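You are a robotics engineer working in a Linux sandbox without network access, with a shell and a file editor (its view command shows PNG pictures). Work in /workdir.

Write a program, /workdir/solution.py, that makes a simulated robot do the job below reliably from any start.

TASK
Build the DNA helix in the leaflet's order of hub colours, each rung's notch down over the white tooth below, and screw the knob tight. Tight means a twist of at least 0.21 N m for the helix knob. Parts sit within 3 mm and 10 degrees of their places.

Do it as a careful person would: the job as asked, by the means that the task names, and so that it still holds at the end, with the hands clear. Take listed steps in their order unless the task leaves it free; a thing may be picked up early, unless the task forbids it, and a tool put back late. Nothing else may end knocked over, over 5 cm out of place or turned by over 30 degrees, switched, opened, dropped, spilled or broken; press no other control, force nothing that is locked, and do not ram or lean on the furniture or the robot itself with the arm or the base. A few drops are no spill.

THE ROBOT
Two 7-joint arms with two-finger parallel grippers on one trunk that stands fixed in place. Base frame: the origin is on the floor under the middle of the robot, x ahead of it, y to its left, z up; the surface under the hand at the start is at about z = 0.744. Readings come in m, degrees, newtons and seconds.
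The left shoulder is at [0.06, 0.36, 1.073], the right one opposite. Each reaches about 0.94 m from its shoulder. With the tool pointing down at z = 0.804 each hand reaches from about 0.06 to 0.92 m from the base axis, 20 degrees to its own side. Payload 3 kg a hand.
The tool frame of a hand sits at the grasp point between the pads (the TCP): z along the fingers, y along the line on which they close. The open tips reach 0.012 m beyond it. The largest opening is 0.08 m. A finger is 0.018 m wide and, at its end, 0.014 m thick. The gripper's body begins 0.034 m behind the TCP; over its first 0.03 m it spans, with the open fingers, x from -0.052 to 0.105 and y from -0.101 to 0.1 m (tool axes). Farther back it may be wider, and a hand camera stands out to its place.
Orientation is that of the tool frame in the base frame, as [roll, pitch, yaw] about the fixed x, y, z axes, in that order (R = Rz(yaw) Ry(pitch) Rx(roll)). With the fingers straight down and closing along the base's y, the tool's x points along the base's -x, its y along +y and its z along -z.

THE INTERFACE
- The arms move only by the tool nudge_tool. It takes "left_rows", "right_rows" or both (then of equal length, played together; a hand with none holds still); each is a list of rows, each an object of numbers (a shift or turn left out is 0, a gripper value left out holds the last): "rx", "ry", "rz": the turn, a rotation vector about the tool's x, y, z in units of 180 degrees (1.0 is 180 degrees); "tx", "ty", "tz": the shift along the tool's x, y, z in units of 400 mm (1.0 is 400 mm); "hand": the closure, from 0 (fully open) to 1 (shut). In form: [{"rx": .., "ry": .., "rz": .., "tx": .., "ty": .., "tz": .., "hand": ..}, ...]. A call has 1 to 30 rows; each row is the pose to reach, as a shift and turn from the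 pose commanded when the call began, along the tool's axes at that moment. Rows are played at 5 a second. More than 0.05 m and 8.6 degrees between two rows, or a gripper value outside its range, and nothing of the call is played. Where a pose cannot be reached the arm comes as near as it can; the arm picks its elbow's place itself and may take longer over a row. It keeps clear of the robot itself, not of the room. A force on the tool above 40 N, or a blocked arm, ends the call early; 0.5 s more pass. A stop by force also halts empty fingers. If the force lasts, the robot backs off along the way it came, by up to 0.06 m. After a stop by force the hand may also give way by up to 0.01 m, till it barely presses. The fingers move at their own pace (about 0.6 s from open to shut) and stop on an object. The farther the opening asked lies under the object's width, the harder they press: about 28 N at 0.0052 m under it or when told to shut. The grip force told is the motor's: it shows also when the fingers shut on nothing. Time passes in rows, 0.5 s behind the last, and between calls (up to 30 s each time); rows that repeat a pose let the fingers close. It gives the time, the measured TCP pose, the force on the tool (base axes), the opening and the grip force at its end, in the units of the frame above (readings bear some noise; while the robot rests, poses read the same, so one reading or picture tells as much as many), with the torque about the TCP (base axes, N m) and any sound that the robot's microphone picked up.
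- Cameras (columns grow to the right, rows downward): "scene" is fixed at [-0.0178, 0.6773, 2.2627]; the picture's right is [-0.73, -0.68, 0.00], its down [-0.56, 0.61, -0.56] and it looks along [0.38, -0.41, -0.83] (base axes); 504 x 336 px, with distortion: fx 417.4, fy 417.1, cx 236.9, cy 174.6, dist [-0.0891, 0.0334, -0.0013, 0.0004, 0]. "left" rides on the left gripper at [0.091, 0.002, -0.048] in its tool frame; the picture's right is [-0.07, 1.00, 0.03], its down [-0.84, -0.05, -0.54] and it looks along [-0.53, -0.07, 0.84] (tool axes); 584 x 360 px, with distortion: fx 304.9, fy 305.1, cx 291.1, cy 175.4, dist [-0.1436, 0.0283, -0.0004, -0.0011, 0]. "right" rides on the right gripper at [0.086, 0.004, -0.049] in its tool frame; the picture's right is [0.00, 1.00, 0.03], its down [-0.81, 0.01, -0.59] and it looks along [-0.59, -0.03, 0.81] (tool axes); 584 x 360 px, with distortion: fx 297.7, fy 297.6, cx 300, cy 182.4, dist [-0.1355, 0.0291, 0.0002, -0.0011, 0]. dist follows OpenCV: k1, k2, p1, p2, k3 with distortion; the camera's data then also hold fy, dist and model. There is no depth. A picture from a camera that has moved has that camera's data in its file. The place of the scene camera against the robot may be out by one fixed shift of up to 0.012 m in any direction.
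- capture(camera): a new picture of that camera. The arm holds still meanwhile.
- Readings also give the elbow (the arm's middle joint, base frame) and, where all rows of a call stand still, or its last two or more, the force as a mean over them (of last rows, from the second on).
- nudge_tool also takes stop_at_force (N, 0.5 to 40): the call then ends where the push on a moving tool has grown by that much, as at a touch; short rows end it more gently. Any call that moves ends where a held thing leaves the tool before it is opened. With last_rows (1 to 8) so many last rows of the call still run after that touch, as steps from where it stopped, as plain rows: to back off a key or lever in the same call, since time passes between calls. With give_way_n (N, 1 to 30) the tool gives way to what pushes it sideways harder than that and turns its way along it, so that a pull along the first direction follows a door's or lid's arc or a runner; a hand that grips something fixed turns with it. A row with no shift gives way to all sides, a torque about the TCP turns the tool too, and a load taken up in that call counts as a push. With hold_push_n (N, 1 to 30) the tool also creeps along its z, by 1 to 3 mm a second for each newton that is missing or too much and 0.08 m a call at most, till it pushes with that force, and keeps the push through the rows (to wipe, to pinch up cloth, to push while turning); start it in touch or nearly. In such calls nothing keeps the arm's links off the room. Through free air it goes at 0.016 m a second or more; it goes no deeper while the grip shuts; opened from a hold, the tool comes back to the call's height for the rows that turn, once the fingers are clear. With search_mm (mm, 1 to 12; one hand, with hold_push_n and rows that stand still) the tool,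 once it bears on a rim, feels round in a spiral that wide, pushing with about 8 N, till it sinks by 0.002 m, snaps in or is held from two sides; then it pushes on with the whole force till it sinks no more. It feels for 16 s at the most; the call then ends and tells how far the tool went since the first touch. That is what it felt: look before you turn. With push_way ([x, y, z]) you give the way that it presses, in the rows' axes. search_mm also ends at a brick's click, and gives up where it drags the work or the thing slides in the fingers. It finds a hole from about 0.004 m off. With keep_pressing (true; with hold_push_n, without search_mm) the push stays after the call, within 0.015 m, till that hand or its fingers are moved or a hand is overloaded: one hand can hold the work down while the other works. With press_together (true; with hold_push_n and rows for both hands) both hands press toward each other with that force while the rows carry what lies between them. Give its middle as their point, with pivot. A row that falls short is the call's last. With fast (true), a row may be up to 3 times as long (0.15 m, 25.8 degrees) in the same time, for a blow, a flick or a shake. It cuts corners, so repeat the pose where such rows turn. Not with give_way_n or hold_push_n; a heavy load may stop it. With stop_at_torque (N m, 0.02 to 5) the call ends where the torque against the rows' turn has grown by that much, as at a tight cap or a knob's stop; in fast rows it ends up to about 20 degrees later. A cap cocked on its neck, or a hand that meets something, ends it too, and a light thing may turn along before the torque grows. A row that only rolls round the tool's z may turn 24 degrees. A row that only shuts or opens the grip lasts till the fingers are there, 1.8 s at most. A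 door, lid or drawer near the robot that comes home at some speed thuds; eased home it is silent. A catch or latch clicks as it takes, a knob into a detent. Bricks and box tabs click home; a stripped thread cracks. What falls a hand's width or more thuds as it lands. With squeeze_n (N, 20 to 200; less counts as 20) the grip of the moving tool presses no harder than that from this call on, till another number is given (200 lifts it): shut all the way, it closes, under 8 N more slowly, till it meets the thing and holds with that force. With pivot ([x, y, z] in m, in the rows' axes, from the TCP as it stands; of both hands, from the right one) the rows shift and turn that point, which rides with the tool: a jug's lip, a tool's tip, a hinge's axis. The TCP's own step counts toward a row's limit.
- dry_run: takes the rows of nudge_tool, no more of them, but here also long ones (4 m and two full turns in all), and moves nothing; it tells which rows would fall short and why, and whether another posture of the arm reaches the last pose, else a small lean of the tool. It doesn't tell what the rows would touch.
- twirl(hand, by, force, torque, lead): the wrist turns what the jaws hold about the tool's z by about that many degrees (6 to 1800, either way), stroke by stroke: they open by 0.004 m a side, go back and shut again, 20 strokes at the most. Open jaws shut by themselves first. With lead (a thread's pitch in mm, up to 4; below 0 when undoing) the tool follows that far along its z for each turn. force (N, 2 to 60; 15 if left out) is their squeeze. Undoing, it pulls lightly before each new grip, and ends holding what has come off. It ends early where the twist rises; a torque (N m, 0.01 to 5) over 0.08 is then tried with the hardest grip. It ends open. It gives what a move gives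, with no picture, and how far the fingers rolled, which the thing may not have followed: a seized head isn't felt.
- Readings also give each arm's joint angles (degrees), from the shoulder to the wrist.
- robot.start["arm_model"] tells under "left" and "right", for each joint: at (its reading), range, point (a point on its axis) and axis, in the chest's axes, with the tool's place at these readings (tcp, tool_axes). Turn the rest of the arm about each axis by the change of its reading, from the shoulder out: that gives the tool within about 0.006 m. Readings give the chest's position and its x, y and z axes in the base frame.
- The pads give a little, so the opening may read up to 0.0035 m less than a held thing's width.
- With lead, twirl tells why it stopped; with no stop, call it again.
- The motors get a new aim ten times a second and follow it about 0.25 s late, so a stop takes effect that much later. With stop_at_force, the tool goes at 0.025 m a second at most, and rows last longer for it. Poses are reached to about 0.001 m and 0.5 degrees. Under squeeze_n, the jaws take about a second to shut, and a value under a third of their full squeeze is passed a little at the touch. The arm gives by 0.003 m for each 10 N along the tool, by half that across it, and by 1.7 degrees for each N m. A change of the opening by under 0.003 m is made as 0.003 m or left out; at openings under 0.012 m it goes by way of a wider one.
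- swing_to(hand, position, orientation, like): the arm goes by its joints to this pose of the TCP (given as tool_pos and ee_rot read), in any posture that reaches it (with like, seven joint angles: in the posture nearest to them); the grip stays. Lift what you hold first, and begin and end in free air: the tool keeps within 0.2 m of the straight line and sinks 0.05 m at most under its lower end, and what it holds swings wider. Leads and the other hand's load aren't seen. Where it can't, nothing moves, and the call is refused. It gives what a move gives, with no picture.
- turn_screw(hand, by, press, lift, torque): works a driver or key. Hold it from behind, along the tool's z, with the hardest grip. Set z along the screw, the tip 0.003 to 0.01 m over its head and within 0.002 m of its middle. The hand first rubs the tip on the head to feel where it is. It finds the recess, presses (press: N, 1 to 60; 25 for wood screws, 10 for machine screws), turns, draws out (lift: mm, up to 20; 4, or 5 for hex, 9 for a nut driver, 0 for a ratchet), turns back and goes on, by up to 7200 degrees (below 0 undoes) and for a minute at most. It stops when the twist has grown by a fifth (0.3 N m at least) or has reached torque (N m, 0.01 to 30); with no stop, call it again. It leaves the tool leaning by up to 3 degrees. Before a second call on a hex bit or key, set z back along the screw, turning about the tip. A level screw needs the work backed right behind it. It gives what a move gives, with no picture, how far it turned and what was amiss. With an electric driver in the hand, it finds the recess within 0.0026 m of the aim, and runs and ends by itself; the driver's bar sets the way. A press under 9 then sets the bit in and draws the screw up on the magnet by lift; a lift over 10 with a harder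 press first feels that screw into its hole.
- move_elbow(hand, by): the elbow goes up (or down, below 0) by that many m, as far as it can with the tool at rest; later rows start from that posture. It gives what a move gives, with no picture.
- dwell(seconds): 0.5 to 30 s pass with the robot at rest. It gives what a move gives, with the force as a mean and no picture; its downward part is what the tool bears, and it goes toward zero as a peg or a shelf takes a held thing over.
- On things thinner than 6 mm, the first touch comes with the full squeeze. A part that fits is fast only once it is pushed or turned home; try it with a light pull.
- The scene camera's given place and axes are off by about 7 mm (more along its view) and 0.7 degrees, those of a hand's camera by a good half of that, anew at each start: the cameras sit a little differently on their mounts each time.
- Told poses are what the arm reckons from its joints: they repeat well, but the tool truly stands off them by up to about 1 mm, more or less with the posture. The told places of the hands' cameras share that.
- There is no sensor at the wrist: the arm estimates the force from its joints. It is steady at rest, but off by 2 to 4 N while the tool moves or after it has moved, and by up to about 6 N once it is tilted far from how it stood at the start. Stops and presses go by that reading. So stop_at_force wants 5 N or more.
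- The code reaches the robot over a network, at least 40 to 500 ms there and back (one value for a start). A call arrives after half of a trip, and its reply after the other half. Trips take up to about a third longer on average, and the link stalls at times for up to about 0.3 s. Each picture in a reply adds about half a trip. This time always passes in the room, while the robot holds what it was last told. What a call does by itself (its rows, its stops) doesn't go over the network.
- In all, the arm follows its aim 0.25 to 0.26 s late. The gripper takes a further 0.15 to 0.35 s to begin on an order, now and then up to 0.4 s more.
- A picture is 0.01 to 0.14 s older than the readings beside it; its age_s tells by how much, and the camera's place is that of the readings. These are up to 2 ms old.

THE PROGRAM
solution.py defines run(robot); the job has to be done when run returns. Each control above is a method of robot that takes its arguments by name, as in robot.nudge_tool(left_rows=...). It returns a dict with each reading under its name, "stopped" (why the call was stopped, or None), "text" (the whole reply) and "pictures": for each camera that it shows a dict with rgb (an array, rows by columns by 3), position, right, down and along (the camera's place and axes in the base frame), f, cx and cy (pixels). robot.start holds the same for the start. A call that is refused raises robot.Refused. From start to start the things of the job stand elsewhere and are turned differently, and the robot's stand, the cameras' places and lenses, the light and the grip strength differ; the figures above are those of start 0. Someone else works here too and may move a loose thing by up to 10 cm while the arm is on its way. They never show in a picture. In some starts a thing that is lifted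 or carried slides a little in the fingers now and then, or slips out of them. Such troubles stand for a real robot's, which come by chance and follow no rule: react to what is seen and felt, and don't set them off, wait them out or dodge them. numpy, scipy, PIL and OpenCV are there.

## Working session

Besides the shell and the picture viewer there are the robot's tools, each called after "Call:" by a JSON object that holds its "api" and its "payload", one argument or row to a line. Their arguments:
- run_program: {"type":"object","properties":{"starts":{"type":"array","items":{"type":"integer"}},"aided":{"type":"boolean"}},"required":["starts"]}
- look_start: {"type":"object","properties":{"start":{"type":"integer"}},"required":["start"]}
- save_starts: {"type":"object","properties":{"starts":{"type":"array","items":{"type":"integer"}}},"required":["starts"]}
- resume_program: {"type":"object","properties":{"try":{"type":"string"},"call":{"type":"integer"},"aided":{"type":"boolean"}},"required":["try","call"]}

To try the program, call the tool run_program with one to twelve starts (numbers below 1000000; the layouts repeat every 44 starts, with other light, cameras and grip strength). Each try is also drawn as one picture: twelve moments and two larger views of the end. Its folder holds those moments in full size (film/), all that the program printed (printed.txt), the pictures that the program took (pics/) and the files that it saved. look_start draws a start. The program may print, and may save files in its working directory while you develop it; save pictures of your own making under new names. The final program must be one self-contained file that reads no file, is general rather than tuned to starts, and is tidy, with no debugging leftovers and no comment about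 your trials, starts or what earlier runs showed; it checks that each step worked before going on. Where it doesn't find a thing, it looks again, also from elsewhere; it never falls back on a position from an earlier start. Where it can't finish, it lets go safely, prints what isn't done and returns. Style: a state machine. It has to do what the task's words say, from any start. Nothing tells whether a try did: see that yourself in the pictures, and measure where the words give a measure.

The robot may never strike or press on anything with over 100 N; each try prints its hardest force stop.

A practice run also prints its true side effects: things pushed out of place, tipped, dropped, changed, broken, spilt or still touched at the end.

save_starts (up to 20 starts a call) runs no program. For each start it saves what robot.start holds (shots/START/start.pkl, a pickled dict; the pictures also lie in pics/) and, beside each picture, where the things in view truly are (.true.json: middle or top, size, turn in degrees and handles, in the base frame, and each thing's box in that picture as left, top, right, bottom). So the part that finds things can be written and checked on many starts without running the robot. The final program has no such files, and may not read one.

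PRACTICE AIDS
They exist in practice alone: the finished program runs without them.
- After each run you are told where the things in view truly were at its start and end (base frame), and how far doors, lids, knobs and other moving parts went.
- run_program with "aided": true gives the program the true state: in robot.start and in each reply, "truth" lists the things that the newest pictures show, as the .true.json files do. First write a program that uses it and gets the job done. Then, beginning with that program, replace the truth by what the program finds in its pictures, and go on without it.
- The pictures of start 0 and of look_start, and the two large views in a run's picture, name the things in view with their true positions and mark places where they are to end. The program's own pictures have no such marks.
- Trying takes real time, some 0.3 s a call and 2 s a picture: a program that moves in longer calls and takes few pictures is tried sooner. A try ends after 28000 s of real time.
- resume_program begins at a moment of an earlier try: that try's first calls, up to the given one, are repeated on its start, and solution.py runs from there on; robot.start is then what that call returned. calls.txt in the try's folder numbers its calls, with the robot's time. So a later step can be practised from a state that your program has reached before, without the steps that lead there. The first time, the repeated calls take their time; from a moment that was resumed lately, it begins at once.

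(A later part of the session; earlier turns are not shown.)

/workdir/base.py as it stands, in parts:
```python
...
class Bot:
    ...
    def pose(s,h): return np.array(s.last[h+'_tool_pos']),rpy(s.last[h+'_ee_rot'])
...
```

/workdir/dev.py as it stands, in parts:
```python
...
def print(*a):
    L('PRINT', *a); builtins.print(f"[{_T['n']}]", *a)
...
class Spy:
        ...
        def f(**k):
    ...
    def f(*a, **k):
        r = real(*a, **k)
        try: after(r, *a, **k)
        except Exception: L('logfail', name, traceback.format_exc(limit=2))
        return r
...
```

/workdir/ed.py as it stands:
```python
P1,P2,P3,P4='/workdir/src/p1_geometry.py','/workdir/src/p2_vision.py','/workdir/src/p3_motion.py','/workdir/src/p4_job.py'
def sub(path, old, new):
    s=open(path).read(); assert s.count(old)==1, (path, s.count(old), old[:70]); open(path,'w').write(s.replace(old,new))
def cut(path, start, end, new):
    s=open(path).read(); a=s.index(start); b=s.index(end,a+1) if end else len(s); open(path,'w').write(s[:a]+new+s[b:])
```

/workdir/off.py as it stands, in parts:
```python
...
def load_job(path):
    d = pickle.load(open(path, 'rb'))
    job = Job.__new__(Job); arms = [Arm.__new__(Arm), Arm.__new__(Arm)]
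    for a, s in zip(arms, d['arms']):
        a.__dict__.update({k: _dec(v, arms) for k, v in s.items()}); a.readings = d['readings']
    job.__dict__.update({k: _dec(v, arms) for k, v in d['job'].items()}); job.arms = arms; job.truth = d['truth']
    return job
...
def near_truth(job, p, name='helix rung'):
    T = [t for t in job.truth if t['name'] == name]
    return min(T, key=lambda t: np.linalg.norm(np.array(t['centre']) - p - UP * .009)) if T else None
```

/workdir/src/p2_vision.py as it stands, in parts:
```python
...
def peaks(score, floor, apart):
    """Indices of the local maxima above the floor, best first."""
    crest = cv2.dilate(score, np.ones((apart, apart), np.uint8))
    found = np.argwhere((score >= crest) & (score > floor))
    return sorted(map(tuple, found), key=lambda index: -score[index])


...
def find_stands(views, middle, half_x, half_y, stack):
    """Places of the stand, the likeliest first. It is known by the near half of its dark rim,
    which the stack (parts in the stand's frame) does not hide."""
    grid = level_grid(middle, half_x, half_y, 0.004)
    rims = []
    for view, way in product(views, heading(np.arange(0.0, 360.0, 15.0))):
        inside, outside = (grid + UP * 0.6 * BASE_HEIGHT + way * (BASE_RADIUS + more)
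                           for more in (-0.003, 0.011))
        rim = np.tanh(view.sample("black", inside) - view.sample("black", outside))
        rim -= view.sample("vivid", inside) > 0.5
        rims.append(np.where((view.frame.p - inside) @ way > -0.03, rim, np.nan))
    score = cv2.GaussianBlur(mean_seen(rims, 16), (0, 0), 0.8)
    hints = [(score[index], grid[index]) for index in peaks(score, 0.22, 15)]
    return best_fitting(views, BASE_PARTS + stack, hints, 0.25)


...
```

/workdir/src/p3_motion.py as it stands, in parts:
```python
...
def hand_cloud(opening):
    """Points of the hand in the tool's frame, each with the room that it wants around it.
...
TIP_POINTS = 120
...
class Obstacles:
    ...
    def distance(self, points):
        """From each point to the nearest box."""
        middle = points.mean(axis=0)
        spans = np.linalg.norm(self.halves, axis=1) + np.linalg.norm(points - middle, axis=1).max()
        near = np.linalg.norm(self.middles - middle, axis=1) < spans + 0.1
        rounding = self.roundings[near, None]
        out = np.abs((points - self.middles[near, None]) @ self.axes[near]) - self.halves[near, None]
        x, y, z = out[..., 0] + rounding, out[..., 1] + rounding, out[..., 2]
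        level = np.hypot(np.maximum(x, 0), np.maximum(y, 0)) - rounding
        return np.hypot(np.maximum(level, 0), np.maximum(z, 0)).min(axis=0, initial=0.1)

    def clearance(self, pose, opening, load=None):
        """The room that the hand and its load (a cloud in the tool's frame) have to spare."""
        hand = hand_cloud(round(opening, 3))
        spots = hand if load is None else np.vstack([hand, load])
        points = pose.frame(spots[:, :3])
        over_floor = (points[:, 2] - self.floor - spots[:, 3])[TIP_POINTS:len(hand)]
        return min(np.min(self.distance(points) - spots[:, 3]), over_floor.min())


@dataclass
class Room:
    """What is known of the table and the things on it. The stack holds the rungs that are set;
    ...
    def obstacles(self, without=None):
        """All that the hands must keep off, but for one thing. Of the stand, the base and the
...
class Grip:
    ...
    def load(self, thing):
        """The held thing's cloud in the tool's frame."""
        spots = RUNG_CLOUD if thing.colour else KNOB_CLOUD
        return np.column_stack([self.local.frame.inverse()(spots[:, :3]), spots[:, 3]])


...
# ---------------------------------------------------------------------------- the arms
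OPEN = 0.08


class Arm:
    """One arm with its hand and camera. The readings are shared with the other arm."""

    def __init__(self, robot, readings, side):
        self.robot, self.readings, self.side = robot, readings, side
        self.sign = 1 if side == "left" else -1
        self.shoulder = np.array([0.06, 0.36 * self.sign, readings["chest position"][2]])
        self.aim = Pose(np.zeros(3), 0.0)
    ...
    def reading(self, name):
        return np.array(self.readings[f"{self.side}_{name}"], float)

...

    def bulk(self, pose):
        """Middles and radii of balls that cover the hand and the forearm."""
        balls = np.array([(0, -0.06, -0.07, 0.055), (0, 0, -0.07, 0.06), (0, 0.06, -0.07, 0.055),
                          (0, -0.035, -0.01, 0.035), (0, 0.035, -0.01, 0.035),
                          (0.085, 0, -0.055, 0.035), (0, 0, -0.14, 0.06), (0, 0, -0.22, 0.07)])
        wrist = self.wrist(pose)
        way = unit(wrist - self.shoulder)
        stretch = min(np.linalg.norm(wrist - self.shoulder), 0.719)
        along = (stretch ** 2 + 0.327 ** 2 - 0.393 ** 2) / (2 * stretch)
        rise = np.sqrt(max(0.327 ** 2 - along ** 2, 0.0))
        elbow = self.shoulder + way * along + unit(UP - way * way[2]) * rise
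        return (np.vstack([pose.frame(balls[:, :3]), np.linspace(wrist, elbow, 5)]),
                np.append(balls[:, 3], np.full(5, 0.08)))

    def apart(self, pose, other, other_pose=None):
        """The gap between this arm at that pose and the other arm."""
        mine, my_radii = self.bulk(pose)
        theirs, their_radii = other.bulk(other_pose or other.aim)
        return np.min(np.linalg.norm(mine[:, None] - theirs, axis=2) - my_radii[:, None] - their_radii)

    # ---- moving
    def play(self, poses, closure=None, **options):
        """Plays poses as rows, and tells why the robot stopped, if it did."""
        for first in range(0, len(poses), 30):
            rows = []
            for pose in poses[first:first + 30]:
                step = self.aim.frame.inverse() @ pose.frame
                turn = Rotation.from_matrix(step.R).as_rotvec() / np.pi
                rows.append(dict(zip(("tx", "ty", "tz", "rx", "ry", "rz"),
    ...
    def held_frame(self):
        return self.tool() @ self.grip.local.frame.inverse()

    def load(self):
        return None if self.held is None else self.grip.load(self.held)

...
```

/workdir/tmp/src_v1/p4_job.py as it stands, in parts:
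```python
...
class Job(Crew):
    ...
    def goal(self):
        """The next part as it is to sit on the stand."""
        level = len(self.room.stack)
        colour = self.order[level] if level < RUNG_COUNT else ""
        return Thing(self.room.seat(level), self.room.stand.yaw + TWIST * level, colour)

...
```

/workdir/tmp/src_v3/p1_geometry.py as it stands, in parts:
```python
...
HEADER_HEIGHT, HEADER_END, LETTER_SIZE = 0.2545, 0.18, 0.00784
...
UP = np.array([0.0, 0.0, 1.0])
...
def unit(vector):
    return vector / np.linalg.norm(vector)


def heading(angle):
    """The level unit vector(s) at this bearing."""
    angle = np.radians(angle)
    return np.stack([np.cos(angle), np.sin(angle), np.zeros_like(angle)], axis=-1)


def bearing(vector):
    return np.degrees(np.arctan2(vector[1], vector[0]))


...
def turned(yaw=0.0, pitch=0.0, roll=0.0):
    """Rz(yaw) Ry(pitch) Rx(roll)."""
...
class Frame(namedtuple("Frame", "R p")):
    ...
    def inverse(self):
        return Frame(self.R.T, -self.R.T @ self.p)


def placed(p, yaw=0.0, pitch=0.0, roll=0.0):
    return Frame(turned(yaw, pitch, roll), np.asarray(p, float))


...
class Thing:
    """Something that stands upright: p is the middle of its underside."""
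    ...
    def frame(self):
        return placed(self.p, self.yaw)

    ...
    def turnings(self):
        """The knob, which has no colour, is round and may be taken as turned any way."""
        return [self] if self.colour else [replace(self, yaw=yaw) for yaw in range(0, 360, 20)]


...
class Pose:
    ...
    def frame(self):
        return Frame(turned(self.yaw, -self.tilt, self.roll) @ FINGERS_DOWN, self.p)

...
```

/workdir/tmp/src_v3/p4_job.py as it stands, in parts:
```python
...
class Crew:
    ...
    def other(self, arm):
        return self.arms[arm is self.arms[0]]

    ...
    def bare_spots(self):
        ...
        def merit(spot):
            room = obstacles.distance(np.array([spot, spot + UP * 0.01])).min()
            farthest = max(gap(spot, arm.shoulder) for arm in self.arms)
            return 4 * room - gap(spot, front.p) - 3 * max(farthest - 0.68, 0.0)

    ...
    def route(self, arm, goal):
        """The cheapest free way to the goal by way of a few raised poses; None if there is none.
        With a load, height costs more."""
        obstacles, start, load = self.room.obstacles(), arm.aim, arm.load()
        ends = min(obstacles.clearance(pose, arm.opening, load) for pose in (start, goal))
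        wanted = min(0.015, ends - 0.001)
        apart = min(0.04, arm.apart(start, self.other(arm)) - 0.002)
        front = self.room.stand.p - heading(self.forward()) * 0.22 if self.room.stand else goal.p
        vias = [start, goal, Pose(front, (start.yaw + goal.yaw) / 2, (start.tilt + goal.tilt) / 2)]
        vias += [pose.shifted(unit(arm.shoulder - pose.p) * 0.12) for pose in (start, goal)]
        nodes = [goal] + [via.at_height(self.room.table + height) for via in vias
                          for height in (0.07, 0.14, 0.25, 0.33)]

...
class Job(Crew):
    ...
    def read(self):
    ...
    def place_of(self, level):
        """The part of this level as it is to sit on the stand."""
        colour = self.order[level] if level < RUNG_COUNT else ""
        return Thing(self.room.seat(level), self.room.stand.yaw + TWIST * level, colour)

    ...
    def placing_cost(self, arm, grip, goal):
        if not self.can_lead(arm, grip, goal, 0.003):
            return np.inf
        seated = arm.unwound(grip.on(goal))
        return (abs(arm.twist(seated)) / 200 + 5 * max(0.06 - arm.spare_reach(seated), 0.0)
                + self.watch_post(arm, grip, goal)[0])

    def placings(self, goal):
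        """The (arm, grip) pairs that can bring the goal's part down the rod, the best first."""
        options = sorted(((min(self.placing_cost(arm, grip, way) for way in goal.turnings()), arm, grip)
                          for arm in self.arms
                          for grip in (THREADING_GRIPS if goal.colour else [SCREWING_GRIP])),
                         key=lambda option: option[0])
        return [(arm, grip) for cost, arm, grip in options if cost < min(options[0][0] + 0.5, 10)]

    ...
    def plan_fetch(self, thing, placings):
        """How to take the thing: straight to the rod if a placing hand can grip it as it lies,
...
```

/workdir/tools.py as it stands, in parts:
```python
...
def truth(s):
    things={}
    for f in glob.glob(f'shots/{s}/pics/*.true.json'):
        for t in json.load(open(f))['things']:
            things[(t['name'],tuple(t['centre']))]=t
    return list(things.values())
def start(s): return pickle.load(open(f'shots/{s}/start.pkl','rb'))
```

```bash
cd /workdir && python - <<'E'
from ed import *
cut(P3,'    def clearance(self, pose, opening','@dataclass\nclass Room','''    def clearance(self, arm, pose, opening, load=None):
        """The room that the arm and its load (a cloud in the tool's frame) have to spare."""
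        hand, forearm = hand_cloud(round(opening, 3)), arm.forearm(pose)
        spots = hand if load is None else np.vstack([hand, load])
        points = np.vstack([pose.frame(spots[:, :3]), forearm[:, :3]])
        pads = np.append(spots[:, 3], forearm[:, 3])
        over_floor = (points[:, 2] - self.floor - pads)[TIP_POINTS:len(hand)]
        return min(np.min(self.distance(points) - pads), over_floor.min())


''')
cut(P3,'    def bulk(self, pose):','    # ---- moving','''    def forearm(self, pose):
        """Balls (x, y, z, radius) that cover the wrist and the forearm, with the elbow up."""
        wrist = self.wrist(pose)
        way = unit(wrist - self.shoulder)
        stretch = min(np.linalg.norm(wrist - self.shoulder), 0.719)
        along = (stretch ** 2 + UPPER_ARM ** 2 - LOWER_ARM ** 2) / (2 * stretch)
        rise = np.sqrt(max(UPPER_ARM ** 2 - along ** 2, 0.0))
        back = unit(self.shoulder + way * along + unit(UP - way * way[2]) * rise - wrist)
        left = unit(np.cross(pose.frame.R[:, 2], back))
        return np.column_stack([wrist + FOREARM_BALLS[:, :2] @ (back, left), FOREARM_BALLS[:, 2]])

    def bulk(self, pose):
        hand = np.column_stack([pose.frame(HAND_BALLS[:, :3]), HAND_BALLS[:, 3]])
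        return np.vstack([hand, self.forearm(pose)])

    def apart(self, pose, other, other_pose=None):
        """The gap between this arm at that pose and the other arm."""
        mine, theirs = self.bulk(pose)[:, None], other.bulk(other_pose or other.aim)
        spans = np.linalg.norm(mine[..., :3] - theirs[:, :3], axis=2)
        return np.min(spans - mine[..., 3] - theirs[:, 3])

''')
sub(P3,'OPEN = 0.08\n','''OPEN = 0.08
UPPER_ARM, LOWER_ARM = 0.327, 0.393
HAND_BALLS = np.array([(0, -0.06, -0.07, 0.055), (0, 0, -0.07, 0.06), (0, 0.06, -0.07, 0.055),
                       (0, -0.035, -0.01, 0.035), (0, 0.035, -0.01, 0.035),
                       (0.085, 0, -0.055, 0.035), (0, 0, -0.14, 0.06), (0, 0, -0.22, 0.07)])
# How far from the wrist towards the elbow, how far to the left, and the radius.
FOREARM_BALLS = np.array([(0.0, 0.0, 0.075), (0.0, 0.08, 0.075), (0.06, 0.085, 0.065),
                          (0.12, 0.07, 0.065), (0.18, 0.03, 0.075), (0.25, 0.0, 0.08),
                          (0.32, 0.0, 0.08), (0.39, 0.0, 0.08)])
''')
s=open(P4).read()
s=s.replace('obstacles.clearance(pose','obstacles.clearance(arm, pose')
open(P4,'w').write(s)
E
grep -n "clearance" src/p4_job.py; cat > tmp/f1.py <<'E'
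exec(open('/workdir/off.py').read())
job=load_job(glob.glob('/workdir/runs/021_start2/st_0677_recover.pkl')[0]); arm=job.arms[1]
ob=job.room.obstacles(); f=arm.forearm(arm.aim); print(f[:,:3], ob.distance(f[:,:3])-f[:,3], job.room.stand.p, arm.reading('elbow'))
M=pickle.load(open('/workdir/shots/2/start.pkl','rb'))['arm_model']['right']; print(type(M), list(M) if isinstance(M,dict) else M)
E
python tmp/f1.py
```

```text
44:        ends = min(obstacles.clearance(arm, pose, arm.opening, load) for pose in (start, goal))
55:                    and obstacles.clearance(arm, pose, arm.opening, load) >= wanted)
105:                    and obstacles.clearance(arm, pose, OPEN) > 0.02
130:                and all(obstacles.clearance(arm, pose.shifted(UP * rise), grip.opening) > margin
189:            if obstacles.clearance(arm, pose, arm.opening, arm.load()) > 0.012:
454:        return all(arm.reaches(pose, margin) and obstacles.clearance(arm, pose, grip.opening) > margin
[[ 0.6381 -0.1599  0.9929]
 [ 0.5929 -0.1033  0.959 ]
 [ 0.5439 -0.1157  0.9917]
 [ 0.5062 -0.1423  1.0329]
 [ 0.4826 -0.1866  1.0847]
 [ 0.4457 -0.2265  1.138 ]
 [ 0.3918 -0.2452  1.1786]
 [ 0.3379 -0.2638  1.2192]] [ 0.025  -0.0234  0.0245  0.035   0.025   0.02    0.02    0.02  ] [ 0.5849 -0.047   0.7395] [ 0.2989 -0.171   1.191 ]
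<class 'dict'> ['at', 'range', 'point', 'axis', 'slides', 'tcp', 'tool_axes']
```

```bash
cd /workdir && python - <<'E'
from ed import *
cut(P3,'    def clearance(self, arm','@dataclass\nclass Room','''    def clearance(self, arm, pose, opening, load=None):
        """The room that the arm and its load (a cloud in the tool's frame) have to spare."""
        hand, forearm = hand_cloud(round(opening, 3)), arm.forearm(pose)
        spots = hand if load is None else np.vstack([hand, load])
        points = pose.frame(spots[:, :3])
        return min(np.min(self.distance(points) - spots[:, 3]),
                   np.min(self.distance(forearm[:, :3]) - forearm[:, 3]),
                   np.min((points[:, 2] - self.floor - spots[:, 3])[TIP_POINTS:len(hand)]))


''')
sub(P3,'From each point to the nearest box.','From each point to the nearest box, up to 0.12.')
sub(P3,'< spans + 0.1\n','< spans + 0.12\n'); sub(P3,'initial=0.1)','initial=0.12)')
sub(P4,"return 4 * room - gap","return 4 * min(room, 0.1) - gap")
sub(P2,'peaks(score, 0.22, 15)','peaks(score, 0.4, 15)'); sub(P2,'stack, hints, 0.25)','stack, hints, 0.15)')
E
ls tmp/*.py | tr '\n' ' '; python - <<'E'
exec(open('/workdir/off.py').read())
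job=load_job(glob.glob('/workdir/runs/021_start2/st_0161_fetch.pkl')[0])
print(job.room.sheet.p,bearing(job.room.sheet.R[:,0]),[(t.p,t.yaw) for t in job.room.trays],job.room.stand, job.room.rungs[0])
for t in truth(2): print(t) if 'rung' not in t['name'] or 'tray' in t['name'] or abs(t['centre'][0]-job.room.rungs[0].p[0])<.003 else 0
E
```

```text
tmp/a1.py tmp/a2.py tmp/a3.py tmp/a4.py tmp/a5.py tmp/a6.py tmp/a7.py tmp/a8.py tmp/a9.py tmp/extra.py tmp/f1.py tmp/j.py tmp/k1.py tmp/k2.py tmp/k3.py tmp/k4.py tmp/k5.py tmp/show.py tmp/t1.py tmp/t10.py tmp/t11.py tmp/t12.py tmp/t13.py tmp/t14.py tmp/t15.py tmp/t16.py tmp/t17.py tmp/t18.py tmp/t19.py tmp/t2.py tmp/t20.py tmp/t3.py tmp/t4.py tmp/t5.py tmp/t6.py tmp/t7.py tmp/t8.py tmp/t9.py tmp/tq.py tmp/x1.py tmp/x2.py tmp/x3.py tmp/x_elbow.py tmp/x_front.py tmp/x_tq.py [1.012  0.1304 0.994 ] 12.0 [(array([ 0.8001, -0.2814,  0.7395]), np.float64(99.97660305758629)), (array([0.6785, 0.2228, 0.7395]), np.float64(109.00357444734476))] Thing(p=array([ 0.5849, -0.0467,  0.7395]), yaw=np.float64(27.0), colour='') Thing(p=array([0.591 , 0.2896, 0.7435]), yaw=np.float64(-67.88412856807001), colour='red')
{'name': 'helix stand', 'centre': [0.649, -0.043, 0.835], 'size': [0.13, 0.13, 0.191], 'yaw': 25.0, 'tilt': 0, 'foot_top_z': [0.74, 0.931], 'box': [154, 168, 248, 339]}
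{'name': 'helix rung', 'centre': [0.591, 0.29, 0.753], 'size': [0.116, 0.036, 0.019], 'yaw': -67.0, 'tilt': 0, 'foot_top_z': [0.744, 0.763], 'box': [395, 141, 478, 189]}
{'name': 'helix knob', 'centre': [0.866, -0.299, 0.754], 'size': [0.032, 0.032, 0.021], 'yaw': 7.0, 'tilt': 0, 'foot_top_z': [0.744, 0.765], 'box': [85, 290, 106, 307]}
{'name': 'left rung tray', 'centre': [0.679, 0.221, 0.748], 'size': [0.31, 0.225, 0.016], 'yaw': -71.0, 'tilt': 0, 'foot_top_z': [0.74, 0.756], 'box': [257, 117, 482, 282]}
```

```bash
cd /workdir && cat > tmp/lay.py <<'E'
exec(open('/workdir/off.py').read())
def layout(s):
    job=load_job(sorted(glob.glob('/workdir/runs/021_start3/st_*_fetch.pkl'))[0])
    off=placed([1.029,.105,.875],5.0).inverse()(job.room.sheet.p)
    T=truth(s)+(truth(s+44) if s<2 else []); by=lambda n:[t for t in truth(s) if t['name']==n or n=='tray' and 'tray' in t['name']]
    st=by('helix stand')[0]; z=st['foot_top_z'][0]; foot=lambda t:np.array([*t['centre'][:2],t['foot_top_z'][0]])
    R=job.room=Room(z,Thing(foot(st),st['yaw']))
    lf=by('helix leaflet')
    if lf: R.sheet=placed(lf[0]['centre'],(lf[0]['yaw']+180)%180-90)@placed(off)
    R.trays=[Thing(foot(t),t['yaw']) for t in by('tray')]
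    R.rungs=[Thing(foot(t),t['yaw'],'red') for t in by('helix rung')]
    R.knob=Thing(foot(by('helix knob')[0])) if by('helix knob') else None
    return job
E
cat > tmp/f2.py <<'E'
exec(open('/workdir/tmp/lay.py').read())
for s in range(int(sys.argv[1]),44,2):
    try: job=layout(s)
    except IndexError: print(s,'nostand'); continue
    R=job.room; out=[]; t0=time.time()
    costs=[]
    pl=job.placings(job.place_of(0)); pk=job.placings(job.place_of(10))
    for level in range(11):
        g=job.place_of(level); p=job.placings(g)
        out.append('%s%.1f'%(p[0][0].side[0],min(job.placing_cost(*p[0],w) for w in g.turnings())) if p else 'NONE')
        if level<10: R.stack.append(g)
    R.stack.pop()
    for th in R.rungs+[R.knob]*bool(R.knob):
        plan=job.plan_fetch(th,pl if th.colour else pk); costs.append('NONE' if plan is None else '%.0f'%plan.cost)
    print(s,'' if R.sheet else 'nosheet',max(out,key=lambda o:o[1:]),out[-1],'|',*costs)
E
(python tmp/f2.py 0 > tmp/o0.txt 2>&1 & python tmp/f2.py 1 > tmp/o1.txt 2>&1; wait); sort -n tmp/o0.txt tmp/o1.txt
```

```text
                                 ~~~~~~~~^^^
                                 ~~~~~~~~^^^
    plan=job.plan_fetch(th,pl if th.colour else pk); costs.append('NONE' if plan is None else '%.0f'%plan.cost)
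    plan=job.plan_fetch(th,pl if th.colour else pk); costs.append('NONE' if plan is None else '%.0f'%plan.cost)
    targets = list(self.layings(*placings[0], thing.colour, emptied))
    targets = list(self.layings(*placings[0], thing.colour, emptied))
  File "/workdir/src/p4_job.py", line 508, in plan_fetch
  File "/workdir/src/p4_job.py", line 508, in plan_fetch
  File "/workdir/tmp/f2.py", line 14, in <module>
  File "/workdir/tmp/f2.py", line 14, in <module>
0 nosheet l1.1 l1.1 | 2 1 1 0 0 0 1 11 0 0 NONE
IndexError: list index out of range
IndexError: list index out of range
Traceback (most recent call last):
Traceback (most recent call last):
1  r1.5 r1.5 | 0 0 0 3 0 0 0 0 0 0 -1
2 nosheet l1.0 l1.0 | NONE NONE NONE NONE NONE NONE 0 0 0 1 NONE
3 nosheet l1.0 l1.0 | 2 1 0 0 26 1 0 NONE NONE 1 NONE
4 nosheet l1.0 l1.0 | NONE NONE NONE 1 NONE NONE 2 0 0 NONE NONE
6 nosheet r1.5 r1.5 | NONE 1 1 2 NONE 0 0 0 0 12 NONE
8  l1.0 l1.0 | 0 0 -1 0 -1 0 0 -1 -1 0 -1
```

```bash
cd /workdir && python - <<'E'
from ed import *
sub('/workdir/tmp/lay.py',"    R.rungs=","    if not lf:\n        y=np.mean([t.yaw%180-90 for t in R.trays] or [0]); R.sheet=placed(R.stand.p+heading(y)*.37+UP*HEADER_HEIGHT,y); job.guess=1\n    R.rungs=")
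sub('/workdir/tmp/f2.py',"'' if R.sheet else 'nosheet'","'guess'*hasattr(job,'guess')")
sub('/workdir/tmp/f2.py',"plan=job.plan_fetch(th,pl if th.colour else pk)","q=pl if th.colour else pk; plan=job.plan_fetch(th,q) if q else None")
E
(python tmp/f2.py 0 > tmp/o0.txt 2>&1 & python tmp/f2.py 1 > tmp/o1.txt 2>&1; wait); sort -n tmp/o0.txt tmp/o1.txt
```

```text
0 guess l1.1 l1.1 | 0 -1 0 0 0 0 0 0 -1 0 0
1  r1.5 r1.5 | 0 0 0 3 0 0 0 0 0 0 -1
2 guess l1.0 l1.0 | 0 0 -1 21 1 -1 0 -1 -1 0 0
3 guess l1.0 l1.0 | 0 0 0 0 0 0 0 3 0 0 1
4 guess l1.0 l1.0 | 0 1 4 0 0 0 0 0 0 0 0
5 guess l1.0 l1.0 | 0 0 0 0 -1 -1 0 0 0 0 -1
6 guess r1.5 r1.5 | 1 0 0 0 3 0 0 0 0 0 0
7  l1.0 l1.0 | -1 0 0 0 0 1 0 0 0 0 1
8  l1.0 l1.0 | 0 0 -1 0 -1 0 0 -1 -1 0 -1
9  r1.4 r1.4 | 0 0 0 0 0 0 0 0 0 0 -1
10 guess l1.0 l1.0 | 1 0 0 -1 0 0 0 0 0 0 -1
11 guess l1.0 l1.0 | 1 0 0 0 0 0 0 0 0 1 -1
12 guess r1.2 r1.2 | 0 0 0 0 0 0 0 0 0 0 1
13 guess r1.2 r1.2 | 0 3 0 0 -1 0 0 0 -1 0 0
14  l1.0 l1.0 | 0 0 -1 0 0 0 0 0 -1 0 -1
15  l1.0 l1.0 | -1 -1 0 0 0 -1 0 0 -1 0 -1
16 guess r1.6 r1.5 | 0 0 0 0 0 0 0 0 0 0 -1
17 guess r1.2 r1.2 | 0 0 1 0 0 1 0 0 0 0 -1
18 guess l1.0 l1.0 | 0 0 0 0 -1 0 0 -1 0 0 -1
19 guess l1.0 l1.0 | -1 0 0 0 -1 0 2 1 0 0 1
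20 guess l1.0 l1.0 | 0 0 0 -1 -1 0 0 -1 -1 0 -1
21 guess l1.0 l1.0 | 0 -1 -1 0 0 1 0 0 0 -1 -1
22 guess r1.2 r1.2 | 0 0 0 0 0 1 0 0 -1 0 0
23 guess l1.0 l1.0 | 1 0 0 0 0 0 -1 0 0 0 -1
24 guess r1.3 r1.3 | 0 0 0 0 0 1 0 0 0 0 -1
25 guess l1.0 l1.0 | 0 0 0 0 0 0 1 NONE 0 0 1
26 guess l1.0 l1.0 | 0 0 0 0 0 0 0 0 0 0 -1
27 guess r1.6 r1.5 | 0 -1 -1 0 0 1 0 0 0 1 0
28  l1.0 l1.0 | 0 0 1 0 -1 -1 0 0 0 0 -1
29 guess r1.2 r1.2 | 0 0 0 0 -1 0 0 0 0 0 0
30 guess l1.0 l1.0 | 0 -1 -1 0 1 0 1 -1 0 0 0
31  l1.0 l1.0 | 0 0 0 0 0 0 0 0 0 0 -1
32 guess l1.1 l1.1 | 0 0 0 0 4 4 0 0 0 0 1
33 guess l1.0 l1.0 | 0 2 0 0 -1 -1 -1 0 0 0 0
34  l1.0 l1.0 | 0 -1 0 0 -1 0 1 0 1 0 -1
35 guess l1.0 l1.0 | 0 0 0 2 0 0 0 0 0 0 1
36 guess l1.0 l1.0 | 0 0 0 0 0 0 0 -1 0 0 -1
37  l1.0 l1.0 | 0 0 -1 0 0 -1 0 0 0 0 -1
38 guess l1.0 l1.0 | 0 0 0 0 0 0 0 0 0 0 -1
39 guess l1.0 l1.0 | 1 0 0 0 0 0 -1 0 0 0 -1
40  l1.0 l1.0 | 0 0 -1 -1 0 1 -1 0 -1 0 -1
41 guess l1.0 l1.0 | 0 0 0 -1 0 0 0 0 0 -1 -1
42 guess r1.2 r1.2 | 0 0 0 0 0 -1 0 0 0 0 1
43 guess r1.4 r1.4 | 0 0 0 0 0 0 0 0 0 0 -1
```

```bash
cd /workdir && cat > tmp/f3.py <<'E'
exec(open('/workdir/tmp/lay.py').read())
for s in range(int(sys.argv[1]),44,2):
    job=layout(s); R=job.room
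    if s in (2,25): R.sheet=load_job(sorted(glob.glob(f'/workdir/runs/021_start{s}/st_*_fetch.pkl'))[0]).room.sheet
    pl=job.placings(job.place_of(0)); c=lambda th:(job.plan_fetch(th,pl) or (99,))[0]
    A=[c(th) for th in R.rungs]; R.stack=[job.place_of(l) for l in range(9)]; B=[]
    for th in list(R.rungs): R.rungs=[th]; B.append(c(th))
    o=['%.0f/%.0f'%ab for ab in zip(A,B) if max(ab)>2.5]
    if o: print(s,*o)
E
(python tmp/f3.py 0 > tmp/o0.txt 2>&1 & python tmp/f3.py 1 > tmp/o1.txt 2>&1; wait); sort -n tmp/o0.txt tmp/o1.txt | tr '\n' ';'
python - <<'E'
exec(open('/workdir/off.py').read())
import re
D=[]
for run in sorted(glob.glob('/workdir/runs/02[01]_*')):
    for f in sorted(glob.glob(run+'/st_*_thread.pkl')):
        job=load_job(f); a=job.placer
        held=near_truth(job,a.held_frame().p,'helix rung' if job.goal.colour else 'helix knob'); st=near_truth(job,np.zeros(3),'helix stand')
        R=turned(job.entry.yaw).T
        e=R@(np.array(held['centre'])-st['centre']); c=R@(job.entry.p-a.aim.p)
        D.append([*e[:2]*1000,*c[:2]*1000])
D=np.array(D); D=D[np.abs(D[:,:2]).max(1)<6]
print(len(D),'err',D[:,:2].mean(0),D[:,:2].std(0),'after',(D[:,:2]+D[:,2:]).mean(0),(D[:,:2]+D[:,2:]).std(0))
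E
```

```text
1 1/3;2 1/21;3 3/3;4 4/4;6 2/3;13 1/3;25 3/99;32 4/4 4/1;Traceback (most recent call last):
  File "<stdin>", line 8, in <module>
AttributeError: 'Job' object has no attribute 'entry'
```

```bash
cd /workdir && cat > tmp/bias.py <<'E'
exec(open('/workdir/off.py').read())
D=[]
for run in sorted(sum([glob.glob(f'/workdir/runs/{r}_*') for r in sys.argv[1:]],[])):
    for f in sorted(glob.glob(run+'/st_*_thread.pkl')):
        job=load_job(f); a=job.placer
        held=near_truth(job,a.held_frame().p,'helix rung' if job.goal.colour else 'helix knob'); st=near_truth(job,np.zeros(3),'helix stand')
        R=turned(job.entry.yaw).T
        e=R@(np.array(held['centre'])-st['centre']); c=R@(job.entry.p-a.aim.p)
        D.append([*e[:2]*1000,*c[:2]*1000])
D=np.array(D); D=D[np.abs(D[:,:2]).max(1)<6]
print(len(D),'err',D[:,:2].mean(0),D[:,:2].std(0),'after',(D[:,:2]+D[:,2:]).mean(0),(D[:,:2]+D[:,2:]).std(0))
E
python tmp/bias.py 021; grep -h "pick " runs/021_start25/log.txt runs/021_start2/log.txt | awk '{print $4,$5,$7,$9,$13}' | tr '\n' ';'
```

```text
44 err [ 0.3338 -0.0785] [0.9267 0.6403] after [0.3337 0.0792] [0.7727 0.4047]
True left 0.0114 0.0 0.0;True left 0.0114 27.0 0.0;True right 0.0114 0.0 0.0;True left 0.0114 27.0 0.0;True left 0.0114 0.0 0.0;True right 0.0114 27.0 0.0;True left 0.0114 0.0 0.0;True right 0.0114 27.0 0.0;True left 0.0114 0.0 0.0;True left 0.0114 27.0 0.0;True left 0.0114 27.0 0.0;True right 0.0114 0.0 0.0;True left 0.0114 27.0 0.0;True right 0.008 8.0 3.13;True right 0.0114 27.0 0.0;True right 0.0114 27.0 0.0;True right 0.0114 0.0 0.0;True left 0.0114 27.0 0.0;True right 0.031 20.0 0.67;True right 0.031 0.0 0.0;True left 0.0114 27.0 0.0;True left 0.0114 0.0 0.0;True right 0.0114 27.0 0.0;True right 0.0114 27.0 0.0;True left 0.0114 0.0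 0.0;True left 0.0114 27.0 0.0;True left 0.0114 27.0 0.0;True left 0.0114 27.0 0.0;True right 0.0114 27.0 0.0;True left 0.0114 27.0 0.0;True right 0.0114 27.0 0.0;True right 0.0114 27.0 0.0;True right 0.008 0.0 1.0;True left 0.0114 27.0 0.0;True right 0.031 8.0 0.27;True left 0.031 0.0 0.0;
```

```bash
cd /workdir && n=$(grep -n "STATE reseat" runs/021_start3/log.txt | head -1 | cut -d: -f1); sed -n "$((n-48)),$((n+45))p" runs/021_start3/log.txt | grep -v "capture\|nudge . [0-9]* {}\|move_" | cut -c1-230; grep -h "threaded [a-z]* [16] " runs/021*/log.txt | awk '{printf "%s:%s ", $5,$6}'
```

```text
[161 238s] fit sight_held d [-2.2  0.  -0. ] [-0.  -1.4  0. ] sup 0.55 105 | at [0.7447 0.0532 0.9423] -9.7 true [0.747, 0.053, 0.952] yaw -10.0 tilt 0 z [0.942, 0.961]
[161 238s] rod [-0.9889  0.1488  0.    ] 0.6
[163 239s] rod [ 0.1342  0.991  -0.    ] 0.2
[163 239s] STATE thread level 0
[165 244s]     nudge l 14 {'stop_at_force': 6.0} [0.7124, 0.0583, 0.9479] [-179.9, 27.1, 170.3] F [-1.4, 0.3, -0.3] T [0.11, -0.01, -0.15] op 0.0116 J [18, 28, 6, 106, -27, 21, 36] STOP stopped in row 13 (left hand): the force on 
[166 246s]     nudge l 6 {'stop_at_force': 6.0} [0.7118, 0.0585, 0.9472] [179.9, 27.3, 169.8] F [-3.3, 1.4, 4.2] T [0.14, -0.31, -0.1] op 0.0116 J [18, 29, 6, 107, -27, 20, 36]  
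[166 246s] PRINT on at (0, 0)
[168 247s] fit sight_held d [-0.2  0.   0.2] [-0.  -4.8  0. ] sup 0.53 105 | at [0.7467 0.0523 0.9313] -10.1 true [0.747, 0.052, 0.942] yaw -10.0 tilt 2 z [0.93, 0.953]
[169 249s]     nudge l 30 {'stop_at_force': 8.0} [0.7112, 0.0592, 0.932] [179.9, 26.8, 169.8] F [0.3, -0.5, -0.2] T [0.24, 0.12, -0.18] op 0.0116 J [19, 30, 6, 107, -27, 19, 37] STOP stopped in row 4 (left hand): the force on the 
[170 250s]     nudge l 30 {'stop_at_force': 8.0} [0.7112, 0.0592, 0.932] [179.9, 26.8, 169.8] F [0.3, -0.1, -0.2] T [0.3, 0.03, -0.2] op 0.0116 J [19, 30, 6, 107, -27, 19, 37] STOP stopped in row 6 (left hand): the force on the to
[171 252s]     nudge l 30 {'stop_at_force': 6.0} [0.7112, 0.0592, 0.932] [179.9, 26.8, 169.8] F [0.2, 0.0, -0.3] T [0.3, 0.03, -0.21] op 0.0116 J [19, 30, 6, 107, -27, 19, 37] STOP stopped in row 3 (left hand): the force on the to
[174 256s] STATE check_rung level 0
[200 293s] threaded red 6 0.55 894 (array([-0.3,  0. ,  3.1]), array([-2.8,  1. ,  0.6])) true [0.746, 0.053, 0.781] yaw 0.0 tilt 4 z [0.769, 0.793] goal yaw 0.0
[200 293s] found_threaded Thing(p=array([0.7459, 0.0525, 0.7721]), yaw=np.float64(0.5876582009181378), colour='red') 0.6647806482582761
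[200 293s] STATE reseat level 0
[200 293s] PRINT The red rung is not down over the tooth.
[206 311s]     nudge l 26 {'stop_at_force': 8.0} [0.7114, 0.0514, 0.7878] [179.8, 27.1, -179.4] F [-1.1, 0.3, 0.4] T [0.17, -0.01, -0.31] op 0.0264 J [8, 50, 17, 95, -68, 23, 78]  
[209 319s]     nudge l 30 {'stop_at_force': 12.0} [0.7122, 0.0584, 0.7883] [179.9, 27.2, 168.9] F [-0.5, -1.0, -1.1] T [0.35, -0.05, -0.14] op 0.0165 J [3, 50, 20, 97, -69, 18, 66]  
[210 321s]     nudge l 3 {'stop_at_force': 12.0} [0.7123, 0.0566, 0.7881] [-179.9, 27.2, 173.0] F [-0.2, 0.1, -0.8] T [0.26, 0.1, -0.29] op 0.0165 J [5, 50, 19, 96, -69, 19, 71]  
[213 325s] STATE check_rung level 0
[238 358s] threaded red 6 0.6 886 (array([ 0.1,  0.2, -0.1]), array([-0.9, -0.3,  3.2])) true [0.747, 0.053, 0.778] yaw -9.0 tilt 0 z [0.769, 0.788] goal yaw -12.0
[238 358s] found_threaded Thing(p=array([0.7463, 0.0527, 0.7689]), yaw=np.float64(-8.800776300693943), colour='red') 0.6476192030886277
[238 358s] STATE fetch level 1
6:0.59 1:0.58 1:0.67 6:0.51 1:0.65 1:0.63 1:0.62 1:0.51 1:0.68 6:0.61 1:0.61 6:0.63 1:0.64 1:0.65 1:0.7 1:0.43 1:0.73 1:0.49 1:0.61 1:0.66 1:0.66 6:0.54 1:0.51 1:0.59 1:0.72 1:0.58 6:0.6 1:0.61 6:0.55 1:0.69 1:0.71 6:0.55 6:0.6 6:0.58 1:0.61 1:0.54 1:0.7 1:0.71 1:0.33 6:0.44 1:0.48 1:0.71 1:0.69 
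```

```bash
cd /workdir && grep -n "^\[1\(69\|70\|71\|72\|73\) " runs/021_start3/log.txt | cut -c1-60,130-400; sed -n '166,174p' runs/021_start3/calls.txt | cut -c1-300; python - <<'E'
import re,glob
for f in sorted(glob.glob('/workdir/runs/021*/log.txt')):
    on=False; out=[]
    for l in open(f):
        if 'PRINT on at' in l: on=True; out.append('|')
        if 'STATE' in l: on=False
        if on and 'fit sight_held' in l: out.append(re.search(r'\] \[.*?\]',l[l.index(' d '):]).group(0).split()[-2]+'/'+re.search(r'tilt (\d+)',l).group(1))
        if on and 'STOP' in l: out.append('S'+re.search(r', ([\d.]+)\] \[',l).group(1))
    print(f[14:26],*out)
E
```

```text
200:[169 249s]     nudge l 30 {'stop_at_force': 8.0} [0.711212, -0.18] op 0.0116 J [19, 30, 6, 107, -27, 19, 37] STOP stopped in row 4 (left hand): the force on the tool changed by as much as was asked; the c 
201:[170 250s]     nudge l 30 {'stop_at_force': 8.0} [0.71123, -0.2] op 0.0116 J [19, 30, 6, 107, -27, 19, 37] STOP stopped in row 6 (left hand): the force on the tool changed by as much as was asked; the c 
202:[171 252s]     nudge l 30 {'stop_at_force': 6.0} [0.7112, -0.21] op 0.0116 J [19, 30, 6, 107, -27, 19, 37] STOP stopped in row 3 (left hand): the force on the tool changed by as much as was asked; the c 
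203:[172 253s]     nudge l 1 {} [0.7122, 0.0585, 0.9318] [174 J [19, 30, 6, 106, -27, 19, 37]  
204:[173 254s]     nudge l 1 {} [0.7123, 0.0585, 0.9319] [17 J [19, 30, 6, 106, -27, 19, 37]  
166 245.9 s nudge_tool
167 246.8 s nudge_tool
168 246.9 s capture
169 248.6 s nudge_tool
170 250.4 s nudge_tool
171 251.7 s nudge_tool
172 252.9 s nudge_tool
173 253.8 s nudge_tool
174 256.1 s nudge_tool
021_start2/l | 0./0 S0.9317 S0.9309 | -0./0 | -0./1 S0.9313 | -0./0 S0.9321 | 0./0 | -0./1 | 0./0 | -0./0 | -0./0 S0.9298 S0.9295 S0.9294 | 0./0 | 0./0
021_start24/ | 0./0 | -0./0 | -0./0 | 0./0 | 0./1 | 0./0 | -0./0 | 1./0 | -0./0 | -0./0
021_start25/ | 0./1 S0.9413 S0.9406 S0.9405 | 0./1 | -0./0 S0.9414 | -0./0 | -0./1 S0.941 | -0./0 S0.9415 S0.9413 S0.9412 | 0./0 | -0./1 S0.9416 S0.904 | -0./0 | -0./0 | -0./0
021_start3/l | 0./2 S0.932 S0.932 S0.932 | -0./0 S0.9354 S0.9326 S0.9313 S0.9316 | -0./0 | 0./0 | 0./0 | 1./0 | -0./2 | -0./1 | -0./0 | 0./0 | 0./0
```

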